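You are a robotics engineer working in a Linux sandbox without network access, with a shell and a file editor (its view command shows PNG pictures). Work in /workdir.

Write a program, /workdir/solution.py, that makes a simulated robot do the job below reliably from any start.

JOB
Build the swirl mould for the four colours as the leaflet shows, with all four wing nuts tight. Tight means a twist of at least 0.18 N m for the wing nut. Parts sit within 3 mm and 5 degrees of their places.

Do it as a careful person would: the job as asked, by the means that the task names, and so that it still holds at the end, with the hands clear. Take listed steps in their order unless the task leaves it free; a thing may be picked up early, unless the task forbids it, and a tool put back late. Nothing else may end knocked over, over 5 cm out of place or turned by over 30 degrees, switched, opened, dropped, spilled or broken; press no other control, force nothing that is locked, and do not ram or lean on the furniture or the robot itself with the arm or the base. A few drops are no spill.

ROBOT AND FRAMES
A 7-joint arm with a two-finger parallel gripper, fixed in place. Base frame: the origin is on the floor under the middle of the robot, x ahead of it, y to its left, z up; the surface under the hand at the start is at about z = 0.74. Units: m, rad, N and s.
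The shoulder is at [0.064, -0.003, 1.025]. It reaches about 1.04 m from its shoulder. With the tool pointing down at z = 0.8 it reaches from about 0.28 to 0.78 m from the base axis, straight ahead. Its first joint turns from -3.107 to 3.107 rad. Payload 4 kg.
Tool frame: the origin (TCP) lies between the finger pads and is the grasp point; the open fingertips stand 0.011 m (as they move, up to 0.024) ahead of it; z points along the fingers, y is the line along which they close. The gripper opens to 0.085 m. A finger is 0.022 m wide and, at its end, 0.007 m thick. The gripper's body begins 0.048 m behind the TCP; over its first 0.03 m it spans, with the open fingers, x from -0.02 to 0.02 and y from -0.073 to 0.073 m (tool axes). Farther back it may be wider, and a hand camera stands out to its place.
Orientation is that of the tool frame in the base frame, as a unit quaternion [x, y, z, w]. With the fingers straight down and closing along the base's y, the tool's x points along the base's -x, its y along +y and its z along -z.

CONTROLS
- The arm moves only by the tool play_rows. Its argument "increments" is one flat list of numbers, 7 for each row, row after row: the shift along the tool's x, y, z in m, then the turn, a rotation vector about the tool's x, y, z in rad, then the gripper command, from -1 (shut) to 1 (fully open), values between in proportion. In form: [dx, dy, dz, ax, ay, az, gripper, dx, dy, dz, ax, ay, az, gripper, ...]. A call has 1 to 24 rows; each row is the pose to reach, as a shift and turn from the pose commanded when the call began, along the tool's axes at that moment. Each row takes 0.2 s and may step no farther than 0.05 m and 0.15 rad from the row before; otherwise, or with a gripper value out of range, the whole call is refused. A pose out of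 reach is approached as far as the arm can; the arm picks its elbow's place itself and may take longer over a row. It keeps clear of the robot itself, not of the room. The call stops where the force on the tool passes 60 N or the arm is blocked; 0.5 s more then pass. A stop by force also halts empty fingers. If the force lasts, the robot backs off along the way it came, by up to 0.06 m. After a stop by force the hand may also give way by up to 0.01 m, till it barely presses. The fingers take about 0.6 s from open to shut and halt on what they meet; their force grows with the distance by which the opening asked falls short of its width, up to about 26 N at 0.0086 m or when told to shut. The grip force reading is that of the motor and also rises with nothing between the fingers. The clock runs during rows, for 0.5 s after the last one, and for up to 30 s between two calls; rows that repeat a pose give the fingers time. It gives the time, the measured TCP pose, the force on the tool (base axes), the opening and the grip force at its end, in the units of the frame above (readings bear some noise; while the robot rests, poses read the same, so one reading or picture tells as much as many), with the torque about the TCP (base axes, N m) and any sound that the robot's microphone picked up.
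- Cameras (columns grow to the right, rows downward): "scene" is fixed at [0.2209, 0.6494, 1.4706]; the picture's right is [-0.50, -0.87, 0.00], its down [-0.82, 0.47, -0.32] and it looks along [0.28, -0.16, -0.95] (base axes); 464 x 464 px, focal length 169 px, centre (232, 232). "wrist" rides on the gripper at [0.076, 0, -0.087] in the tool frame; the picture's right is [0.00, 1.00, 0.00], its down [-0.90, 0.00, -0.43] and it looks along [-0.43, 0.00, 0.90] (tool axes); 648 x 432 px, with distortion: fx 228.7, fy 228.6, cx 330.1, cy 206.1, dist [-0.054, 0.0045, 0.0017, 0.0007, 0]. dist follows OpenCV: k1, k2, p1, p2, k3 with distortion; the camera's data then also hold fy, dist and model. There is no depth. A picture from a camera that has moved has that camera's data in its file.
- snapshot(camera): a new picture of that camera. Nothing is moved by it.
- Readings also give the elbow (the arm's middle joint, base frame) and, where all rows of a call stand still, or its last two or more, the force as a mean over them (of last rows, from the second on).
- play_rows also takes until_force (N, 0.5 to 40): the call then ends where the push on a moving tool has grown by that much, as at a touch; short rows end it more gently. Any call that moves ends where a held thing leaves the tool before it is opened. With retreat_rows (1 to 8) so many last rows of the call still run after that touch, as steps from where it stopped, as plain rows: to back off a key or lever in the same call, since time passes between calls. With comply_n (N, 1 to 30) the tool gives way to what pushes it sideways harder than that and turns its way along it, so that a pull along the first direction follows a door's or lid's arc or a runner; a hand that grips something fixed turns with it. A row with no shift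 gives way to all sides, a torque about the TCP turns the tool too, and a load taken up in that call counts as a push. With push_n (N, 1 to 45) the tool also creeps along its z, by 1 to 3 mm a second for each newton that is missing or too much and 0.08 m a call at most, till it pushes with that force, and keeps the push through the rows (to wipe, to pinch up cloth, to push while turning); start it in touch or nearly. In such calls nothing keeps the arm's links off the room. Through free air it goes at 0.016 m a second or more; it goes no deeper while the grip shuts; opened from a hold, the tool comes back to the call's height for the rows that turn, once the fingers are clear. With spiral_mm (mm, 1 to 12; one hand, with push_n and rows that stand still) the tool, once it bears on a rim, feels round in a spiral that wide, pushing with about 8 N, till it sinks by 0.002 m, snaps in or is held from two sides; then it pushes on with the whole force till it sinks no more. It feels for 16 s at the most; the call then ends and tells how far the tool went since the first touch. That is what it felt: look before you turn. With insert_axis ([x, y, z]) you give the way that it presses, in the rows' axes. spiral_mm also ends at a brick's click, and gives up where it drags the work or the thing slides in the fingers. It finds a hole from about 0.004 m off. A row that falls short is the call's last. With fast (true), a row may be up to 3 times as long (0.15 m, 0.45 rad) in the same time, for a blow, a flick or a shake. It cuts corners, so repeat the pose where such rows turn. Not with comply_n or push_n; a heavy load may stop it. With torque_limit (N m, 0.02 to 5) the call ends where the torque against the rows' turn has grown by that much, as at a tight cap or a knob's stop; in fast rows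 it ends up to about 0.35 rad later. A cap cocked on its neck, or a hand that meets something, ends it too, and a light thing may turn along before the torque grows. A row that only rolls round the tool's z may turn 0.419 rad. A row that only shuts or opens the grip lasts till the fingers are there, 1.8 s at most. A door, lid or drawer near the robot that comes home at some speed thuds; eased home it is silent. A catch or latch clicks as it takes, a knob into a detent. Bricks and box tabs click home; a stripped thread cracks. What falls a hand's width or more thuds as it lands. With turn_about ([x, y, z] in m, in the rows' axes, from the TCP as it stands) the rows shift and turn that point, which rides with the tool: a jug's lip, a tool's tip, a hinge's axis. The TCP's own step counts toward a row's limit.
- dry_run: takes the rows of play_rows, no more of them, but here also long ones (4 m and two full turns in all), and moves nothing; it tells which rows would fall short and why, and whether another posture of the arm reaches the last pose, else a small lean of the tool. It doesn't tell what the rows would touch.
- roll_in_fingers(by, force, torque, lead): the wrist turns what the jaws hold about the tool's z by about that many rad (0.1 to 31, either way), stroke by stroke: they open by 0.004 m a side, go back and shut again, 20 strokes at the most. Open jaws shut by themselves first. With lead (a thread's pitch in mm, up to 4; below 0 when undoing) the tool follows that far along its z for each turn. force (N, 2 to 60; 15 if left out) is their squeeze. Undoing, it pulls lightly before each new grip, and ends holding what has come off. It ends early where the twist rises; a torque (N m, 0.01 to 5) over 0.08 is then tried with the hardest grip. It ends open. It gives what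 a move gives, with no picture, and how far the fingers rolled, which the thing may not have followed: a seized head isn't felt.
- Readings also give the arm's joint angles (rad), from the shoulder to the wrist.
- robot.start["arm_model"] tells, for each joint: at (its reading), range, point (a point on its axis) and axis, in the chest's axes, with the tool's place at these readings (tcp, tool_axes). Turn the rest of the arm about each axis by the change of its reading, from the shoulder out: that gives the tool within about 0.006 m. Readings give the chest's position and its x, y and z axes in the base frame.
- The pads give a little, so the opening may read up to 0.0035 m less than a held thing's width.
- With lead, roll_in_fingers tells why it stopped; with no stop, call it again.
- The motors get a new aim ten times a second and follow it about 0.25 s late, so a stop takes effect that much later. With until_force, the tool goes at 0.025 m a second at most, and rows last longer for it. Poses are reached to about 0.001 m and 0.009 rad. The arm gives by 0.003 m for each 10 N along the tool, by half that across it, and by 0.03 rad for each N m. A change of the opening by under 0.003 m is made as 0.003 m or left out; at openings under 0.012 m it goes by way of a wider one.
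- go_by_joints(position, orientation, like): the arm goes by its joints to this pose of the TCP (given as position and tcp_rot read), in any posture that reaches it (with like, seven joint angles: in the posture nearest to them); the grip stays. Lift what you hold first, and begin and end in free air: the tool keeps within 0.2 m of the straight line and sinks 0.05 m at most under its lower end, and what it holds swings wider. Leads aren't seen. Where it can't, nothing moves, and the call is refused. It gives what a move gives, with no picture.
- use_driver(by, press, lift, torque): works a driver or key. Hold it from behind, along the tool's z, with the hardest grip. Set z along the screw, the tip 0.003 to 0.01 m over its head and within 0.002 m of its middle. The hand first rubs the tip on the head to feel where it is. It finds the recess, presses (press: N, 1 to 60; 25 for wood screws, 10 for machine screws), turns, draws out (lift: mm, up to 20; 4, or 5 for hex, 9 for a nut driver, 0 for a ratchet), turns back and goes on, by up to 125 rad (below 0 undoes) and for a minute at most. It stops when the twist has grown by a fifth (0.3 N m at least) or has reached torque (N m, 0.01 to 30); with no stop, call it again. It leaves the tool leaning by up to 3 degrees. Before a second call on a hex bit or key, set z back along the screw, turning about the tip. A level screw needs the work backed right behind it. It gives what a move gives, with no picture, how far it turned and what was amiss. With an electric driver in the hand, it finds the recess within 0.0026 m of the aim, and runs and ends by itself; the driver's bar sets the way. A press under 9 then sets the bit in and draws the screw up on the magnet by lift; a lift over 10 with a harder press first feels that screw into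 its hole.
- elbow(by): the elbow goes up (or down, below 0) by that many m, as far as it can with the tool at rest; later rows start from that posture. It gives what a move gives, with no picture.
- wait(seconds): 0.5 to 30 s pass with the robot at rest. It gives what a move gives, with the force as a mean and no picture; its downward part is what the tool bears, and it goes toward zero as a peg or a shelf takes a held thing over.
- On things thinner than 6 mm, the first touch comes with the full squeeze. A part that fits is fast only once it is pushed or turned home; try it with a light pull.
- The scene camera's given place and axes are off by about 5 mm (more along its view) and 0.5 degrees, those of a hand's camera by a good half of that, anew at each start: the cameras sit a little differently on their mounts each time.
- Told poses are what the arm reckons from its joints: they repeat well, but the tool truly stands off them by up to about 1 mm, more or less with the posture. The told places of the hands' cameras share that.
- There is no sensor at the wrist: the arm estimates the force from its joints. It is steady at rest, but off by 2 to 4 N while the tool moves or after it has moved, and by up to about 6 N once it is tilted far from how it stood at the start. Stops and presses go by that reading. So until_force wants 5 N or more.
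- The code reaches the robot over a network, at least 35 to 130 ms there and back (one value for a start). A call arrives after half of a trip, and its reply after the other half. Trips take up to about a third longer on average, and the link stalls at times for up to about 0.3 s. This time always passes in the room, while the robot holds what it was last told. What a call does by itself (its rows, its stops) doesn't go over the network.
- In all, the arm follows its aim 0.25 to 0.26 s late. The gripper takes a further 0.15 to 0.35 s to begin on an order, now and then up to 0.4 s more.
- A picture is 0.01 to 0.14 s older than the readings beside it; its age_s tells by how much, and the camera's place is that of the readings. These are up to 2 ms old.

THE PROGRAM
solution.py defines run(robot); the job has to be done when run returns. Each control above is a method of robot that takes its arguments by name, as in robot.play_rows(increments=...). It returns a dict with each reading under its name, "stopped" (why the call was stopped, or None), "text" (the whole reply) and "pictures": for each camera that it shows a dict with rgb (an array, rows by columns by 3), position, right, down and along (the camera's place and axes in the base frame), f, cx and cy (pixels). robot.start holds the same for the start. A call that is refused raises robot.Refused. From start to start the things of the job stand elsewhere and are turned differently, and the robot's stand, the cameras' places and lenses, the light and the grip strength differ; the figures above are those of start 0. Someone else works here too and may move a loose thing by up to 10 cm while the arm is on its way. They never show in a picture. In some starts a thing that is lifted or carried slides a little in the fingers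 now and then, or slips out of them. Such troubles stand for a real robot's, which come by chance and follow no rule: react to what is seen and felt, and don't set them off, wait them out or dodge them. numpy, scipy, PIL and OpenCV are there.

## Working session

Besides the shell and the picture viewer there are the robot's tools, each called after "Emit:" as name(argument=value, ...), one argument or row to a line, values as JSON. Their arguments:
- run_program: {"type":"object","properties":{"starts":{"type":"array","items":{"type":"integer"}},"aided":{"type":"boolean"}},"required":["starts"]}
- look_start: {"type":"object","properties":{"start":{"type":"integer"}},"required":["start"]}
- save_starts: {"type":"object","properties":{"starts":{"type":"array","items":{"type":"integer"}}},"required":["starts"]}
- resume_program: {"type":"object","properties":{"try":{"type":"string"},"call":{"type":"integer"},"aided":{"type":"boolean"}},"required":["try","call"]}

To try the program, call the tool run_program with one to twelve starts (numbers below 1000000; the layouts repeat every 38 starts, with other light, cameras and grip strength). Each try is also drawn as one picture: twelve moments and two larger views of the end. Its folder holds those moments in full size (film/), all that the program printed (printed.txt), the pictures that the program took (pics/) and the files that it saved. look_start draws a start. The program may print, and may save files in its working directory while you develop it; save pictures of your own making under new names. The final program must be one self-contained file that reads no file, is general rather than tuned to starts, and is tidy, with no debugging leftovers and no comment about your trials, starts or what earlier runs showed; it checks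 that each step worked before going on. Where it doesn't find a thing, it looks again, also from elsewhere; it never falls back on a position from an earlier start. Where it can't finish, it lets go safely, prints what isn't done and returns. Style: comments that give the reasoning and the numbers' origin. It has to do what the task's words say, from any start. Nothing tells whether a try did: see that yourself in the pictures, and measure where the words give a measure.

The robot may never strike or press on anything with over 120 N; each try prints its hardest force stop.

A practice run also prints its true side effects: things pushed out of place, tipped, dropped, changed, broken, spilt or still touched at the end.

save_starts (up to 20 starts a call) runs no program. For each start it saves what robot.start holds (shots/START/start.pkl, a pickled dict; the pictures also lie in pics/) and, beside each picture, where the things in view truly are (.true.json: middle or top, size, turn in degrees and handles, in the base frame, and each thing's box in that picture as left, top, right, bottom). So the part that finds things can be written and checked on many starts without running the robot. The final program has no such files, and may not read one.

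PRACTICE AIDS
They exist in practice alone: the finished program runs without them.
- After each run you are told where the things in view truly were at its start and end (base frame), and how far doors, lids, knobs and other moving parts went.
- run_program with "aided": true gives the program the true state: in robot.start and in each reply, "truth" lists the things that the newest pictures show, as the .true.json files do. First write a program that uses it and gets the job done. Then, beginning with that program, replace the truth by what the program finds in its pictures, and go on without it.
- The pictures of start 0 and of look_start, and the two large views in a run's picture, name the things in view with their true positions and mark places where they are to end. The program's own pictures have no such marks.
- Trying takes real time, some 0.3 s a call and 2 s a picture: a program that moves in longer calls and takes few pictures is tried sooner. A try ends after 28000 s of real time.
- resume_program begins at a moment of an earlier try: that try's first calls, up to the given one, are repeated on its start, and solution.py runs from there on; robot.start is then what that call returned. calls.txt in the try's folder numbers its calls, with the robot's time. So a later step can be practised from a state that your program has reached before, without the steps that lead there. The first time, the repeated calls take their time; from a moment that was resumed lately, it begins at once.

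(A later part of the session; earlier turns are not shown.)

View /tmp/a.png

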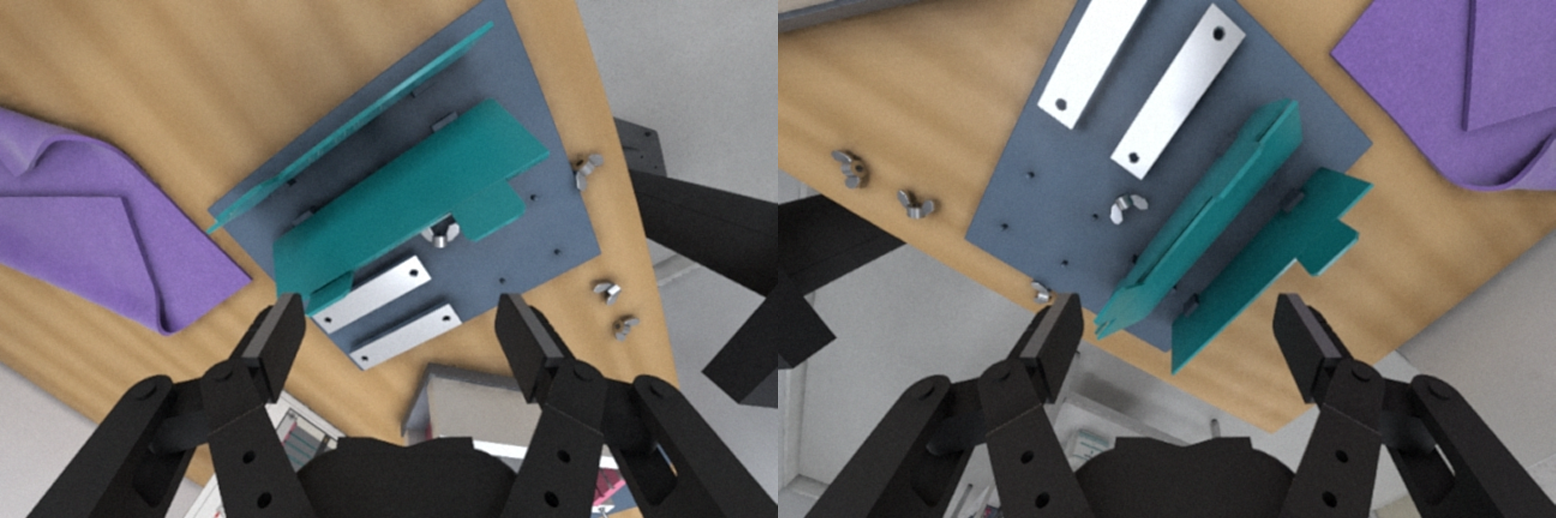

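```bash
cd /workdir; wc -l src/*.py dev/*.py; cat build.sh; cat src/00_head.py src/10_geometry.py src/20_arm.py
```

```text
    17 src/00_head.py
    86 src/10_geometry.py
   134 src/20_arm.py
   258 src/30_shapes.py
   187 src/40_vision.py
   230 src/45_find.py
   332 src/50_plan.py
   123 src/60_mould.py
   111 src/65_stock.py
   271 src/70_hands.py
   231 src/80_builder.py
    21 src/90_run.py
   105 dev/aid.py
    27 dev/col.py
    23 dev/collect.py
   121 dev/data.py
    22 dev/e1.py
     1 dev/full.py
    16 dev/m1.py
    38 dev/m2.py
    15 dev/m3.py
    11 dev/m4.py
    22 dev/main1.py
    48 dev/meas.py
    17 dev/nut1.py
    18 dev/nut2.py
     7 dev/nut3.py
    21 dev/nut4.py
    18 dev/nut5.py
    21 dev/nut6.py
     6 dev/quick.py
    11 dev/show.py
    40 dev/sim.py
    27 dev/slides.py
     9 dev/sub.py
    15 dev/t1.py
     4 dev/t10.py
    15 dev/t11.py
    11 dev/t2.py
    47 dev/t3.py
     7 dev/t4.py
     4 dev/t5.py
    23 dev/t6.py
    31 dev/t7.py
     3 dev/t8.py
    19 dev/t9.py
    27 dev/t_cal.py
    15 dev/t_cal2.py
    15 dev/t_clutter.py
    32 dev/t_find.py
    25 dev/t_held.py
    14 dev/t_tab.py
    11 dev/tmp.py
    20 dev/tmp2.py
    11 dev/tmp_n.py
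  2994 total
#!/bin/bash
# build.sh                  -> the final program
# build.sh dev/x.py [...]   -> program + logging + development files
cd /workdir
cat src/*.py > lib.py
if [ -z "$1" ]; then cp lib.py solution.py; else (sed 's/^def run(robot)/def job(robot)/' lib.py; cat dev/aid.py "$@"; echo; echo 'run=main') > solution.py; fi
python -c "import ast;ast.parse(open('solution.py').read())" && wc -l solution.py
"""Builds the swirl mould as its leaflet shows."""

import functools
import itertools
import math
from collections import namedtuple

import cv2
import numpy as np
from scipy.optimize import linear_sum_assignment
from scipy.spatial.transform import Rotation


class Trouble(Exception):
    """A step did not go as planned. The builder then looks again and plans anew."""


# ---------------------------------------------------------------------------
# Geometry. A pose is a 4 x 4 matrix; lengths are in m and angles in rad.
# ---------------------------------------------------------------------------

MM = 0.001
DEG = np.pi / 180
UP = np.array([0.0, 0.0, 1.0])
inv = np.linalg.inv


def pose(position=(0, 0, 0), turn=(0, 0, 0)):
    """Pose from a position and a rotation vector."""
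    T = np.eye(4)
    T[:3, :3] = cv2.Rodrigues(np.asarray(turn, float))[0]
    T[:3, 3] = position
    return T


def shift(x=0.0, y=0.0, z=0.0):
    return pose((x, y, z))


def turn_x(angle):
    return pose(turn=(angle, 0, 0))


def turn_y(angle):
    return pose(turn=(0, angle, 0))


def turn_z(angle):
    return pose(turn=(0, 0, angle))


def carry(T, points):
    """Points taken from the frame T into the frame that T is given in."""
    return np.asarray(points) @ T[:3, :3].T + T[:3, 3]


def rotvec(T):
    return Rotation.from_matrix(T[:3, :3]).as_rotvec()


def moved(T, offset):
    """T shifted by an offset given in the outer frame."""
    return pose(offset) @ T


def at_height(T, z):
    return moved(T, (0, 0, z - T[2, 3]))


def between(A, B, share):
    """Pose that lies this share of the way from A to B."""
    step = inv(A) @ B
    return A @ pose(share * step[:3, 3], share * rotvec(step))


def gap(A, B):
    """Distance and angle between two poses."""
    step = inv(A) @ B
    return np.linalg.norm(step[:3, 3]), np.linalg.norm(rotvec(step))


def heading(vector):
    return np.arctan2(vector[1], vector[0])


def wrap(angle):
    return (angle + np.pi) % (2 * np.pi) - np.pi


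def unit(vectors):
    return vectors / np.maximum(np.linalg.norm(vectors, axis=-1, keepdims=True), 1e-12)


def spaced(low, high, step):
    """Evenly spaced values from low to high, no farther apart than step."""
    return np.linspace(low, high, max(2, int(np.ceil((high - low) / step)) + 1))


def hand_pose(position, yaw, lean=0.0):
    """Tool pointing down, the camera looking towards yaw; lean tips the fingers that way too."""
    return pose(position, (0, 0, yaw)) @ turn_y(np.pi - lean)


# ---------------------------------------------------------------------------
# The arm: what it can reach, and the calls that move it.
# ---------------------------------------------------------------------------

# From the arm model: where the first two axes cross, then the lengths up to the TCP.
SHOULDER = np.array([0.06, 0.0, 1.025])
UPPER_ARM, FOREARM, HAND = 0.4208, 0.3143, 0.3095
# The joints' ranges, drawn in so that plans keep off the stops and off a straight elbow or wrist.
# The first joint ends early on the left, where the robot's own mast stands.
JOINT_LOW = np.array([-2.9, -1.0, -2.9, 0.38, -2.6, 0.2, -2.95])
JOINT_HIGH = np.array([1.7, 2.1, 2.9, 2.45, 2.6, 1.98, 2.95])
SLACK = 0.06  # on its way the arm may go this much nearer to the stops
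WIDEST = 0.085
MOST_ROWS = 24
ROW_SHIFT, ROW_TURN = 0.045, 0.14  # a little under what one row may step
AIM_SHIFT, AIM_TURN = 0.6 * MM, 0.35 * DEG  # the arm rounds its aim by up to this much


def joints(T, slack=0.0):
    """Joint angles that reach the tool pose with the elbow straight up, or None."""
    x, y, z = (T[:3, 3] - HAND * T[:3, 2] - SHOULDER).tolist()
    bend = (x * x + y * y + z * z - UPPER_ARM**2 - FOREARM**2) / (2 * UPPER_ARM * FOREARM)
    if abs(bend) > 1:
        return None
    swing, elbow = math.atan2(y, x), math.acos(bend)
    pitch = math.atan2(math.hypot(x, y), z) - math.atan2(FOREARM * math.sin(elbow), UPPER_ARM + FOREARM * bend)
    a, b, c, d = math.cos(swing), math.sin(swing), math.cos(pitch + elbow), math.sin(pitch + elbow)
    rest = np.array([[a * c, b * c, -d], [-b, a, 0], [a * d, b * d, c]]) @ T[:3, :3]
    angles = np.array([swing, pitch, 0.0, elbow, math.atan2(-rest[1, 2], rest[0, 2]),
                       math.atan2(math.hypot(*rest[:2, 2]), rest[2, 2]), math.atan2(rest[2, 1], rest[2, 0])])
    return angles if ((JOINT_LOW - slack < angles) & (angles < JOINT_HIGH + slack)).all() else None


def tool_at(angles):
    swing, pitch, _, elbow, twist, bend, roll = angles
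    return (pose(SHOULDER, swing * UP) @ turn_y(pitch) @ shift(z=UPPER_ARM) @ turn_y(elbow) @ shift(z=FOREARM)
            @ turn_z(-twist) @ turn_y(bend) @ turn_z(np.pi - roll) @ shift(z=HAND))


def to_polar(T):
    """A tool pose as azimuth, radius, height, roll and two tilts, all about the first joint's axis.

    The roll is close to the last joint's angle: 0 with the camera on the far side.
    """
    out = T[:3, 3] - SHOULDER
    local = turn_z(-heading(out)) @ T
    tilt = unit(np.cross(-UP, local[:3, 2])) * np.arccos(np.clip(-local[2, 2], -1, 1))
    roll = heading((pose(turn=-tilt) @ local)[:3, 0])
    return np.array([heading(out), np.hypot(*out[:2]), T[2, 3], roll, *tilt[:2]])


def from_polar(azimuth, radius, height, roll, tilt_x=0.0, tilt_y=0.0):
    return (shift(*SHOULDER[:2]) @ turn_z(azimuth) @ pose((radius, 0, height), (tilt_x, tilt_y, 0))
            @ turn_z(roll) @ turn_x(np.pi))


def arc(A, B, bulge=0.0):
    """Poses from A to B with all joints turning evenly, so that none meets its stop. A bulge is added halfway."""
    a, b = joints(A, SLACK), joints(B, SLACK)
    shares = spaced(0, 1, 0.1 / max((np.abs(b - a) + np.pi * np.abs(bulge)).max(), 0.1))
    return [tool_at(a + share * (b - a) + np.sin(np.pi * share) * bulge) for share in shares]


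def rows_along(stops, step=ROW_SHIFT):
    """Rows through a chain of poses. They start and end gently, and peak at 1.3 times the mean speed."""
    times = np.cumsum([0] + [max(far / step, angle / ROW_TURN, 1e-6) for far, angle in map(gap, stops, stops[1:])])
    even = np.linspace(0, 1, int(1.3 * times[-1]) + 2)[1:]
    places = np.interp(times[-1] * (even - 0.3 * np.sin(2 * np.pi * even) / (2 * np.pi)), times, range(len(stops)))
    legs = np.minimum(places.astype(int), len(stops) - 2)
    return [between(stops[leg], stops[leg + 1], place - leg) for leg, place in zip(legs, places)]


def stop_on(path, T):
    """Where the command stands after a stop at the measured pose T: on the path, and as far along it as T."""
    legs = [(between(A, B, share), B[:3, 3] - A[:3, 3]) for A, B in zip(path, path[1:])
            for share in spaced(0, 1, 0.25 * MM / max(gap(A, B)[0], 0.05 * gap(A, B)[1], MM))]
    P, way = min(legs, key=lambda leg: np.linalg.norm(leg[0][:3, 3] - T[:3, 3]) + 0.05 * np.abs(leg[0] - T)[:3, :3].max())
    return moved(P, unit(way) * (unit(way) @ (T[:3, 3] - P[:3, 3])))


class Arm:
    """Keeps track of the measured pose and of the commanded one, from which all rows count."""

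    def __init__(self, robot):
        self.robot = robot
        self.jaws = WIDEST
        self.read(robot.start)
        self.aim = self.tcp

    def read(self, reply):
        self.reply = reply
        self.tcp = pose(reply["position"], Rotation.from_quat(reply["tcp_rot"]).as_rotvec())
        self.opening = reply["opening"]
        self.force = np.array(reply["force"])

    def call(self, control, **arguments):
        """Runs a control that leaves the arm at a pose of its own choosing."""
        try:
            self.read(control(**arguments))
        except self.robot.Refused as refusal:
            raise Trouble(f"the robot refused a move ({refusal})") from refusal
        self.aim = self.tcp
        return self.reply["stopped"]

    def play(self, poses, jaws=None, **options):
        """Goes through the poses. Returns why the arm stopped early, or None."""
        if jaws is not None:
            self.jaws = float(np.clip(jaws, 0, WIDEST))
        for first in range(0, len(poses), MOST_ROWS):
            batch = poses[first:first + MOST_ROWS]
            steps = [inv(self.aim) @ T for T in batch]
            rows = [[*step[:3, 3], *rotvec(step), 2 * self.jaws / WIDEST - 1] for step in steps]
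            start = self.aim
            stopped = self.call(self.robot.play_rows, increments=np.ravel(rows).tolist(), **options)
            if stopped:
                self.aim = stop_on([start, *batch], self.tcp)
                return stopped
            self.aim = batch[-1]
        return None

    def sync(self):
        """In free air the command lies within the rounding of the measured pose; this draws the record to it."""
        offset = np.clip(self.aim[:3, 3] - self.tcp[:3, 3], -AIM_SHIFT, AIM_SHIFT)
        turn = np.clip(rotvec(inv(self.tcp) @ self.aim), -AIM_TURN, AIM_TURN)
        self.aim = moved(self.tcp @ pose(turn=turn), offset)

    def go(self, target, jaws=None, step=ROW_SHIFT, **options):
        return self.play(rows_along([self.aim, target], step), jaws, **options)

    def set_jaws(self, jaws):
        """The fingers start up to 0.75 s late and take 0.6 s, hence the repeated rows."""
        return self.play([self.aim] * 5, jaws)
```

```bash
cd /workdir; cat src/30_shapes.py src/40_vision.py
```

```text
# ---------------------------------------------------------------------------
# Shapes. Sizes are written in mm, as measured on the parts in close pictures.
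# A set of boxes is an array k x 5 x 3: three axes, the centre and the half sizes.
# ---------------------------------------------------------------------------

TABLE = 0.74
NO_BOXES = np.zeros((0, 5, 3))


def box(x, y, z):
    """One box from its spans along the three axes, in mm."""
    low, high = np.sort([x, y, z]).T * MM
    return np.vstack([np.eye(3), (low + high) / 2, (high - low) / 2])[None]


def placed(boxes, T):
    out = boxes.copy()
    out[:, :4] = boxes[:, :4] @ T[:3, :3].T
    out[:, 3] += T[:3, 3]
    return out


def corners(boxes):
    signs = np.array(list(itertools.product((-1, 1), repeat=3)))
    return (boxes[:, None, 3] + (signs * boxes[:, None, 4]) @ boxes[:, :3]).reshape(-1, 3)


def clearance(A, B, most=0.03):
    """Least gap between two sets of boxes by separating axes, counted up to most. Below 0 they overlap."""
    offset = B[None, :, 3] - A[:, None, 3]
    radii = np.linalg.norm(A[:, 4], axis=1)
    outside = np.abs(np.einsum("abk,bik->abi", offset, B[:, :3])) - B[None, :, 4]
    i, j = np.nonzero(outside.max(2) - radii[:, None] < most)
    if not len(i):
        return most
    a, b = A[i], B[j]
    across = np.cross(a[:, :3, None], b[:, None, :3]).reshape(-1, 9, 3)
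    across = np.where(np.linalg.norm(across, axis=2, keepdims=True) > 1e-3, unit(across), a[:, :1])
    axes = np.concatenate([a[:, :3], b[:, :3], across], axis=1)
    spans = sum((np.abs(axes @ c[:, :3].transpose(0, 2, 1)) * c[:, None, 4]).sum(2) for c in (a, b))
    return min(most, (np.abs((axes * offset[i, j, None]).sum(2)) - spans).max(1).min())


def hidden(points, eye, boxes):
    """Which points have a box between them and the eye."""
    if not len(points) or not len(boxes):
        return np.zeros(len(points), bool)
    start = np.einsum("kij,kj->ki", boxes[:, :3], eye - boxes[:, 3])[..., None].astype(np.float32)
    way = (boxes[:, :3] @ (points - eye).T).astype(np.float32) + 1e-9
    half = (boxes[:, 4, :, None] - 0.2 * MM).astype(np.float32)
    one, other = (-half - start) / way, (half - start) / way
    enter, leave = np.minimum(one, other).max(1), np.maximum(one, other).min(1)
    return ((enter < leave) & (enter < 1) & (leave > 0)).any(0)


class Shape:
    """A rigid thing: boxes that enclose it, and samples of its edges and faces to find it by.

    Its origin lies under its middle as it stands in the mould, with x along its length.
    """

    def __init__(self, name, tint, step):
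        self.name, self.tint, self.step = name, tint, step
        self.boxes = NO_BOXES
        self.cores = NO_BOXES  # boxes that hide its own edges: those of a rod lie inside it
        self.edges = np.zeros((0, 4, 3))  # point, tangent, and the normals of the two faces that meet there
        self.radii = np.zeros(0)  # not 0 for a rod's outline, which lies that far to the side of the point
        self.faces = np.zeros((0, 2, 3))  # point and normal
        self.grooves = None  # a shape made of the edges of its notches alone

    def add_edges(self, points, tangent, one, other, radius=0.0):
        rows = np.stack(np.broadcast_arrays(np.asarray(points) * MM, tangent, one, other), axis=1)
        self.edges = np.vstack([self.edges, rows])
        self.radii = np.append(self.radii, np.full(len(rows), radius * MM))

    def add_line(self, start, end, one, other, radius=0.0):
        count = max(1, round(np.linalg.norm(end - start) / self.step))
        self.add_edges(start + np.outer((np.arange(count) + 0.5) / count, end - start), unit(end - start),
                       one, other, radius)

    def block(self, x, y, z, seen=True):
        """A box. Where it is to be seen, its faces are sampled for their colour."""
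        new = box(x, y, z)
        self.boxes, self.cores = np.vstack([self.boxes, new]), np.vstack([self.cores, new])
        if seen:
            centre, half = new[0, 3:]
            counts = np.ceil(half / MM / self.step).astype(int)
            ticks = [h * ((2 * np.arange(n) + 1) / n - 1) for h, n in zip(half, counts)]
            for axis, side in itertools.product(range(3), (-1, 1)):
                grid = itertools.product(*ticks[:axis], [side * half[axis]], *ticks[axis + 1:])
                self.faces = np.vstack([self.faces, [(centre + p, side * np.eye(3)[axis]) for p in grid]])
        return self

    def prism(self, outline, span, on_edge=False):
        """Edges of an outline, given anticlockwise in (x, y) and drawn along z; on_edge: in (x, z), along y."""
        frame = np.array([[1, 0, 0], [0, 0, 1], [0, -1, 0]]) if on_edge else np.eye(3)
        flat = np.array(outline, float) @ frame[:2]
        sides = unit(np.roll(flat, -1, 0) - flat)
        normals = np.cross(sides, frame[2])
        low, high = np.outer(span, frame[2])
        for i, (start, end) in enumerate(zip(flat, np.roll(flat, -1, 0))):
            self.add_line(start + low, end + low, normals[i], -frame[2])
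            self.add_line(start + high, end + high, normals[i], frame[2])
            if sides[i - 1] @ normals[i] > 0.8:  # a sharp outer corner
                self.add_line(start + low, start + high, normals[i - 1], normals[i])
        return self

    def ring(self, x, y, z, diameter, facing, hole=True):
        """The rim of a hole or of a rod's end, in a face that looks up (1) or down (-1)."""
        angles = np.linspace(0, 2 * np.pi, max(10, round(6 * diameter / self.step)), endpoint=False)
        out = np.c_[np.cos(angles), np.sin(angles), 0 * angles]
        self.add_edges((x, y, z) + out * diameter / 2, np.cross(UP, out), facing * UP, facing * UP if hole else out)
        return self

    def bore(self, x, y, z, diameter):
        return self.ring(x, y, z[0], diameter, -1).ring(x, y, z[1], diameter, 1)

    def rod(self, x, y, z, diameter, seen=True):
        radius = diameter / 2
        for side in (-1, 1):
            self.add_line(np.array([x, y, z[0]], float), np.array([x, y, z[1]], float), UP, UP, side * radius)
        if seen:
            self.faces = np.vstack([self.faces, [(np.array([x, y, h]) * MM, 0 * UP) for h in spaced(*z, self.step)]])
        self.block((x - radius, x + radius), (y - radius, y + radius), z, seen=False)
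        self.cores[-1, 4, :2] *= 0.7
        return self

    def slab(self, length, width, z, notches=()):
        """A centred block with notches (middle, width, depth) in its +y side."""
        x, y = length / 2, width / 2
        outline = [(-x, -y), (x, -y), (x, y)]
        if notches:
            self.grooves = Shape("grooves", self.tint, 1.5).block((-x, x), (-y, y), z, seen=False)
        for middle, wide, deep in sorted(notches, reverse=True):
            notch = [(middle + wide / 2, y), (middle + wide / 2, y - deep), (middle - wide / 2, y - deep), (middle - wide / 2, y)]
            outline += notch
            for (start, end), (height, facing) in itertools.product(zip(notch, notch[1:]), zip(z, (-UP, UP))):
                self.grooves.add_line(np.r_[start, height], np.r_[end, height], facing, facing)
            for lip in (notch[0], notch[-1]):
                self.grooves.add_line(np.r_[lip, z[0]], np.r_[lip, z[1]], (0, 1, 0), (0, 1, 0))
        return self.block((-x, x), (-y, y), z).prism(outline + [(-x, y)], z)

    def holder(self, x, y, width, length, top):
        """A block that stands on a board."""
        x0, x1, y0, y1 = x - width / 2, x + width / 2, y - length / 2, y + length / 2
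        self.block((x0, x1), (y0, y1), (BOARD_TOP, top), seen=False)
        return self.prism([(x0, y0), (x1, y0), (x1, y1), (x0, y1)], (BOARD_TOP, top))


def mirrored(outline):
    return [(-x, z) for x, z in reversed(outline)]


BOARD_TOP, PLATE, WALL_HEIGHT, STUD_TOP = 8, 20, 70, 112
STUD_X, ROW_Y, END_X, PITCH = 126, 52, 110, 21
STUDS = list(itertools.product((-STUD_X, STUD_X), (-ROW_Y, ROW_Y)))

BASE = Shape("base", "grey", 8).slab(290, 132, (0, PLATE)).ring(0, ROW_Y, PLATE, 11, 1).ring(0, -ROW_Y, PLATE, 11, 1)
for stud in STUDS:
    BASE.rod(*stud, (PLATE, 87), 5, seen=False).rod(*stud, (87, STUD_TOP), 6, seen=False)
    BASE.ring(*stud, STUD_TOP, 4.5, 1, hole=False)

WALL = Shape("wall", "white", 6).slab(282, 20, (0, WALL_HEIGHT), [(-END_X, 14.6, 5), (END_X, 14.6, 5)])
WALL.bore(-STUD_X, 0, (0, WALL_HEIGHT), 8).bore(STUD_X, 0, (0, WALL_HEIGHT), 8).bore(0, 0, (0, WALL_HEIGHT), 12)

PIN = Shape("pin", "brass", 3).rod(0, 0, (0, 100), 10)
for z, facing in ((0, -1), (100, 1)):  # both ends are chamfered by 1 mm
    PIN.ring(0, 0, z, 8, facing).ring(0, 0, z - facing, 10, facing, hole=False)

END = Shape("end", "pink", 4).slab(92, 12, (0, WALL_HEIGHT), [(x, 5.5, 5) for x in (-PITCH, 0, PITCH)])

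TAB_X = 58
DIVIDER = Shape("divider", "teal", 5).block((-108, 108), (-1.5, 1.5), (0, 70)).block((39, 77), (-1.5, 1.5), (70, 96))
DIVIDER.prism([(-108, 0), (108, 0), (108, 70), (77, 70), (77, 92), (73, 96), (43, 96), (39, 92), (39, 70), (-108, 70)],
              (-1.5, 1.5), on_edge=True)

COMB = Shape("comb", "black", 4).slab(126, 22, (17, 28)).bore(-ROW_Y, 0, (17, 28), 11.6).bore(ROW_Y, 0, (17, 28), 11.6)
for tooth in np.array([-1.5, -0.5, 0.5, 1.5]) * PITCH:
    COMB.block((tooth - 8.25, tooth + 8.25), (-11, 11), (0, 17))
    COMB.prism([(tooth + x, z) for x, z in [(-8.25, 17), (-8.25, 4), (-5, 0), (5, 0), (8.25, 4), (8.25, 17)]],
               (-11, 11), on_edge=True)

BAR = Shape("bar", "steel", 4).slab(126, 30, (0, 8)).bore(-ROW_Y, 0, (0, 8), 8).bore(ROW_Y, 0, (0, 8), 8)

WING = [(7, 3.5), (11, 5), (17.3, 13), (17.3, 17.5), (14.5, 20.8), (9.5, 19), (6.3, 11)]
NUT = Shape("nut", "steel", 2).rod(0, 0, (0, 10.3), 14.6).bore(0, 0, (0, 10.3), 6)
NUT.ring(0, 0, 0, 14.6, -1, hole=False).ring(0, 0, 10.3, 14.6, 1, hole=False)
for side, wing in ((1, WING), (-1, mirrored(WING))):
    NUT.block((8 * side, 17.3 * side), (-1.5, 1.5), (10, 20)).prism(wing, (-1.5, 1.5), on_edge=True)

# The parts come on two boards, whose holders stand in the fingers' way.
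WALL_BOARD, DIVIDER_BOARD = (Shape(name, "slate", 10).slab(250, 300, (0, BOARD_TOP)) for name in ("wall board", "divider board"))
for y in (-115, -55):
    WALL_BOARD.rod(95, y, (BOARD_TOP, 34), 19, seen=False).ring(95, y, 34, 11, 1)
for y in (-75, 75):
    WALL_BOARD.holder(35, y, 19, 60, 18)
for x, y in itertools.product((27, 65, 103), (-70, 70)):
    DIVIDER_BOARD.holder(x, y, 14, 20, 26)
for x in (-95, -30):
    DIVIDER_BOARD.block((x - 10, x + 10), (30, 110), (BOARD_TOP, 16), seen=False)
    for y in (-110, -50):
        DIVIDER_BOARD.block((x - 2, x + 2), (y - 2, y + 2), (BOARD_TOP, 18), seen=False)

# The leaflet's sheet, drawn flat with its lower edge on the x axis. Only its foot stands out against the table.
LEAFLET = Shape("leaflet", "paper", 10).block((-210, 210), (0, 100), (-4, 0)).block((-210, 210), (100, 320), (-4, 0), seen=False)
for start, end, out in (((-210, 0), (210, 0), (0, -1)), ((210, 0), (210, 100), (1, 0)), ((-210, 0), (-210, 100), (-1, 0))):
    LEAFLET.add_line(np.r_[start, 0.0], np.r_[end, 0.0], np.r_[out, 0.0], UP)


TABLE_TOP = Shape("table", "wood", 40).slab(800, 1330, (-30, 0))


def fingertip(opening):
    """How far the tips stand ahead of the TCP: 11 mm when open, then more as the 57.5 mm links swing in."""
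    return 0.011 + np.sqrt(0.0575**2 - (opening / 2 - 0.0057) ** 2) - 0.0441


def fingers(opening):
    """Boxes of both fingers in the tool frame: pad's end, pad's back, knuckle, inner links and the slanted outer link."""
    inner, tip = opening / 2 / MM, fingertip(opening) / MM
    knuckle = np.array([0, inner + 26, tip - 51])
    crank = np.array([0, 57 + 5 * opening / WIDEST, -64 - 23 * opening / WIDEST])
    link = knuckle - crank
    finger = np.vstack([box((-11, 11), (inner, inner + 7.5), (tip - 10, tip)),
                        box((-11, 11), (inner, inner + 14), (tip - 37, tip - 10)),
                        box((-20, 20), (inner, inner + 32), (tip - 57, tip - 37)),
                        box((-20, 20), (0, inner + 26), (-70, -48)), box((-20, 20), (0, 66), (-98, crank[2])),
                        placed(box((-14, 14), (-7, 7), (0, np.linalg.norm(link))),
                               pose(crank * MM, (np.arctan2(-link[1], link[2]), 0, 0)))])
    return np.vstack([finger, placed(finger, turn_z(np.pi))])


def pads(opening):
    """The two pads as the hand camera sees them: 22 x 37.5 x 6.5, with rounded corners at the tip."""
    inner, tip = opening / 2 / MM, fingertip(opening) / MM
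    shape = Shape("pads", "black", 2)
    for span in ((inner, inner + 6.5), (-inner - 6.5, -inner)):
        shape.prism([(-11, tip - 37.5), (11, tip - 37.5), (11, tip - 2), (9, tip), (-9, tip), (-11, tip - 2)], span, True)
        shape.block((-10, 10), span, (tip - 37.5, tip - 1), seen=False)
    return shape


# Behind the fingers: the gripper's body with its plug, the wrist with its own camera housing, the hand camera.
BODY = np.vstack([box((-38, 38), (-43, 43), (-150, -68)), box((-56, -28), (-30, 30), (-125, -80)),
                  box((-46, 46), (-46, 46), (-360, -150)), box((38, 85), (-65, 65), (-185, -140))])
CAMERA = box((30, 105), (-35, 35), (-122, -78))


@functools.cache
def hand(opening):
    return np.vstack([fingers(opening), BODY, CAMERA])


@functools.cache
def hand_corners(opening):
    return corners(hand(opening))


# ---------------------------------------------------------------------------
# Seeing: pictures from the hand camera, and the fit of a shape's edges to them.
# ---------------------------------------------------------------------------


def sample(image, pixels, how=cv2.INTER_LINEAR):
    """Values of an image at a two-dimensional array of (column, row) pairs."""
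    return cv2.remap(image, pixels.astype(np.float32), None, how, borderMode=cv2.BORDER_REPLICATE)


class Picture:
    def __init__(self, data, tool, opening, mount):
        self.rgb = np.asarray(data["rgb"], np.float32)
        self.focal = np.array([data["f"], data.get("fy", data["f"])])
        self.centre = np.array([data["cx"], data["cy"]]) - 0.5  # told from the first pixel's corner
        self.distortion = data.get("dist", np.zeros(5))
        self.tool, self.opening = tool, opening
        self.hand = placed(np.vstack([fingers(opening), BODY]), self.tool)
        self.set_mount(mount)

    def set_mount(self, mount):
        self.place = self.tool @ mount
        self.eye = self.place[:3, 3]

    def project(self, points):
        """Pixels of points in the base frame. Points behind or far beside the camera land off the picture."""
        local = (points - self.eye) @ self.place[:3, :3]
        x, y = np.moveaxis(np.clip(local[..., :2] / np.maximum(local[..., 2:], 1e-3), -2.2, 2.2), -1, 0)
        k1, k2, p1, p2 = self.distortion[:4]
        square = x * x + y * y
        radial = 1 + square * (k1 + k2 * square)
        bent = np.stack([x * radial + 2 * p1 * x * y + p2 * (square + 2 * x * x),
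                         y * radial + 2 * p2 * x * y + p1 * (square + 2 * y * y)], axis=-1)
        return bent * self.focal + self.centre

    def inside(self, pixels, margin=3):
        rows, columns = self.rgb.shape[:2]
        return np.all((pixels > margin) & (pixels < (columns - 1 - margin, rows - 1 - margin)), axis=-1)


def camera_place(data):
    axes = np.c_[data["right"], data["down"], data["along"]]
    return pose(data["position"], Rotation.from_matrix(axes).as_rotvec())


def seen_edges(shape, T, picture, others):
    """Points and tangents, in the shape's frame, of the edges that the picture should show."""
    points, tangents, one, other = shape.edges.transpose(1, 0, 2)
    sight = unit(carry(inv(T), picture.eye) - points)
    sideways = np.cross(tangents, sight)
    points = points + shape.radii[:, None] * unit(sideways)
    # A face seen at under 3 degrees, or an edge seen end on, gives no line of its own.
    keep = (np.maximum((one * sight).sum(1), (other * sight).sum(1)) > 0.05) | (shape.radii != 0)
    keep &= (np.linalg.norm(sideways, axis=1) > 0.2) & picture.inside(picture.project(carry(T, points)))
    boxes = np.vstack([placed(shape.cores, T), others, NO_BOXES if shape.name == "pads" else picture.hand])
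    lifted = points + 1.5 * MM * sight
    keep[keep] = ~hidden(carry(T, lifted[keep]), picture.eye, boxes)
    return points[keep], tangents[keep]


PROFILE_STEP = 0.25  # px


class Trace:
    """One picture's contrast across a shape's edges, and how each edge moves as the shape does."""

    def __init__(self, picture, points, tangents, frame, reach):
        self.pixels = picture.project(points)
        along = unit(picture.project(points + 0.1 * MM * tangents) - self.pixels)
        self.across = along[:, ::-1] * (1, -1)
        moves = picture.project(points + 0.1 * MM * np.eye(3)[:, None]) - self.pixels
        self.pull = (moves * self.across).sum(2).T / (0.1 * MM)
        self.points = points
        self.rates = self.rates_in(frame)
        self.offsets = np.arange(-reach, reach + 1e-6, PROFILE_STEP)
        taps = np.arange(-reach - 0.5, reach + 0.5 + 1e-6, PROFILE_STEP)
        line = self.pixels[:, None] + taps[:, None] * self.across[:, None]
        profile = sum(sample(picture.rgb, line + k * along[:, None], cv2.INTER_CUBIC) for k in (-1, 0, 1)) / 3
        change = np.linalg.norm(profile[:, 4:] - profile[:, :-4], axis=2)
        # Contrast is taken against the brightness, so that dark parts count too.
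        self.contrast = change / (profile[:, 2:-2].mean(2) + 40)
        self.change = change

    def rates_in(self, frame):
        """Pixels that each edge moves for a shift along, or a turn about, the axes of a frame."""
        axes = frame[:3, :3]
        return np.hstack([self.pull @ axes, np.cross(self.points - frame[:3, 3], self.pull) @ axes])

    def peaks(self):
        """Offset of the edge nearest to each sample, in px, and its contrast."""
        rows = np.arange(len(self.change))
        last = len(self.offsets) - 2
        at = np.argmax(self.change * np.exp(-0.5 * (self.offsets / self.offsets[-1]) ** 2), axis=1).clip(1, last)
        for _ in range(3):
            at = (at + np.argmax(self.change[rows[:, None], at[:, None] + (-1, 0, 1)], axis=1) - 1).clip(1, last)
        before, top, after = self.change[rows[:, None], at[:, None] + (-1, 0, 1)].T
        fine = np.clip(0.5 * (before - after) / np.minimum(before - 2 * top + after, -1e-6), -1, 1)
        return self.offsets[at] + PROFILE_STEP * fine, self.contrast[rows, at] * (top >= np.maximum(before, after))


Fit = namedtuple("Fit", "pose support count")
FAINT = 0.09  # contrast of an edge that is just told from the grain


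def settle(lines, change, spread):
    """One step of least squares. Faint edges and those far from the model count little."""
    rates = np.vstack([line.rates for line in lines]) * spread
    offsets, contrast = np.hstack([line.peaks() for line in lines])
    weighted = rates.T * contrast**2 / (contrast**2 + FAINT**2) / (1 + (offsets / (0.3 * lines[0].offsets[-1])) ** 2)
    return change + spread * np.linalg.solve(weighted @ rates + np.eye(len(spread)), weighted @ offsets - change / spread)


def best_change(lines, spread):
    """The change, within the spread, that brings most contrast under the edges: a narrowing random search."""
    rates = np.vstack([line.rates for line in lines])
    contrast = np.vstack([line.contrast for line in lines])
    some = slice(None, None, len(rates) // 500 + 1)
    rates, merit = rates[some], (contrast / (contrast + 2 * FAINT))[some]
    merit[:, [0, -1]] = 0
    rows, middle = np.arange(len(rates)), merit.shape[1] // 2
    random = np.random.default_rng(0)
    best = np.zeros((1, len(spread)))
    for scale in (1.0, 0.4, 0.15):
        trials = np.vstack([best, random.normal(best[random.integers(len(best), size=1200)], scale)])
        at = np.rint((trials * spread) @ rates.T / PROFILE_STEP + middle).astype(int).clip(0, 2 * middle)
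        best = trials[np.argsort(0.002 * (trials**2).sum(1) - merit[rows, at].mean(1))[:12]]
    return best[0] * spread


def fit(shape, T, pictures, others, spread, frame=None, search=6):
    """Lays the shape's edges on the pictures, starting from the pose T.

    spread holds how far T may be off: three shifts and three turns in the given frame, or else
    about the shape's middle. A search over that range, up to `search` px, picks the right lines; least squares
    then settles on them. support is the share of the expected edges that were found in place.
    """
    spread = np.asarray(spread, float)
    if frame is None:
        frame = pose(carry(T, corners(shape.boxes).mean(0)))
    seen = [(picture, *seen_edges(shape, T, picture, others)) for picture in pictures]
    seen = [entry for entry in seen if len(entry[1]) >= 6]
    if not seen:
        return Fit(T, 0.0, 0)

    def posed(change):
        return frame @ pose(change[:3], change[3:]) @ inv(frame) @ T

    def traces(change, reach):
        now = posed(change)
        return [Trace(picture, carry(now, points), tangents @ now[:3, :3].T, frame, reach)
                for picture, points, tangents in seen]

    change = best_change(traces(np.zeros(6), search), spread) if search else np.zeros(6)
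    for reach in (2.5, 1.75, 1.5):
        change = settle(traces(change, reach), change, spread)
    lines = traces(change, 1.5)
    offsets, contrast = np.hstack([line.peaks() for line in lines])
    return Fit(posed(settle(lines, change, spread)), np.mean((np.abs(offsets) < 0.8) & (contrast > FAINT)), len(offsets))


def calibrate(pictures, mount, base):
    """The camera's true place on the hand, from pictures taken with open jaws.

    The finger pads fix where it sits. The base, which lies flat and stays put from one picture to
    the next, fixes how it is turned. The unknowns are six for the mount and six for the base.
    """
    shape = pads(np.mean([picture.opening for picture in pictures]))

    def traces(change, reach, with_base):
        lines = []
        for picture in pictures:
            picture.set_mount(mount @ pose(change[:3], change[3:6]))
            for target, T in [(shape, picture.tool), (BASE, base @ pose(change[6:9], change[9:]))][:1 + with_base]:
                points, tangents = seen_edges(target, T, picture, NO_BOXES)
                if len(points) > 20:
                    lines.append(Trace(picture, carry(T, points), tangents @ T[:3, :3].T, T, reach))
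                    lines[-1].rates = np.hstack([-lines[-1].rates_in(picture.place), (target is BASE) * lines[-1].rates])
        return lines

    change = best_change(traces(np.zeros(12), 22, False), np.array([3 * MM] * 3 + [0] * 9))
    change += best_change(traces(change, 6, True), np.array([0.3 * MM] * 3 + [0.3 * DEG] * 3 + [3 * MM, 3 * MM, 0, 0, 0, 0.5 * DEG]))
    spread = np.array([4 * MM] * 3 + [0.4 * DEG] * 3 + [5 * MM, 5 * MM, 0.5 * MM, 0.03 * DEG, 0.03 * DEG, 1 * DEG])
    for reach in (2.5, 2.5, 1.75, 1.5, 1.5):
        change = settle(traces(change, reach, True), change, spread)
    return mount @ pose(change[:3], change[3:6])
```

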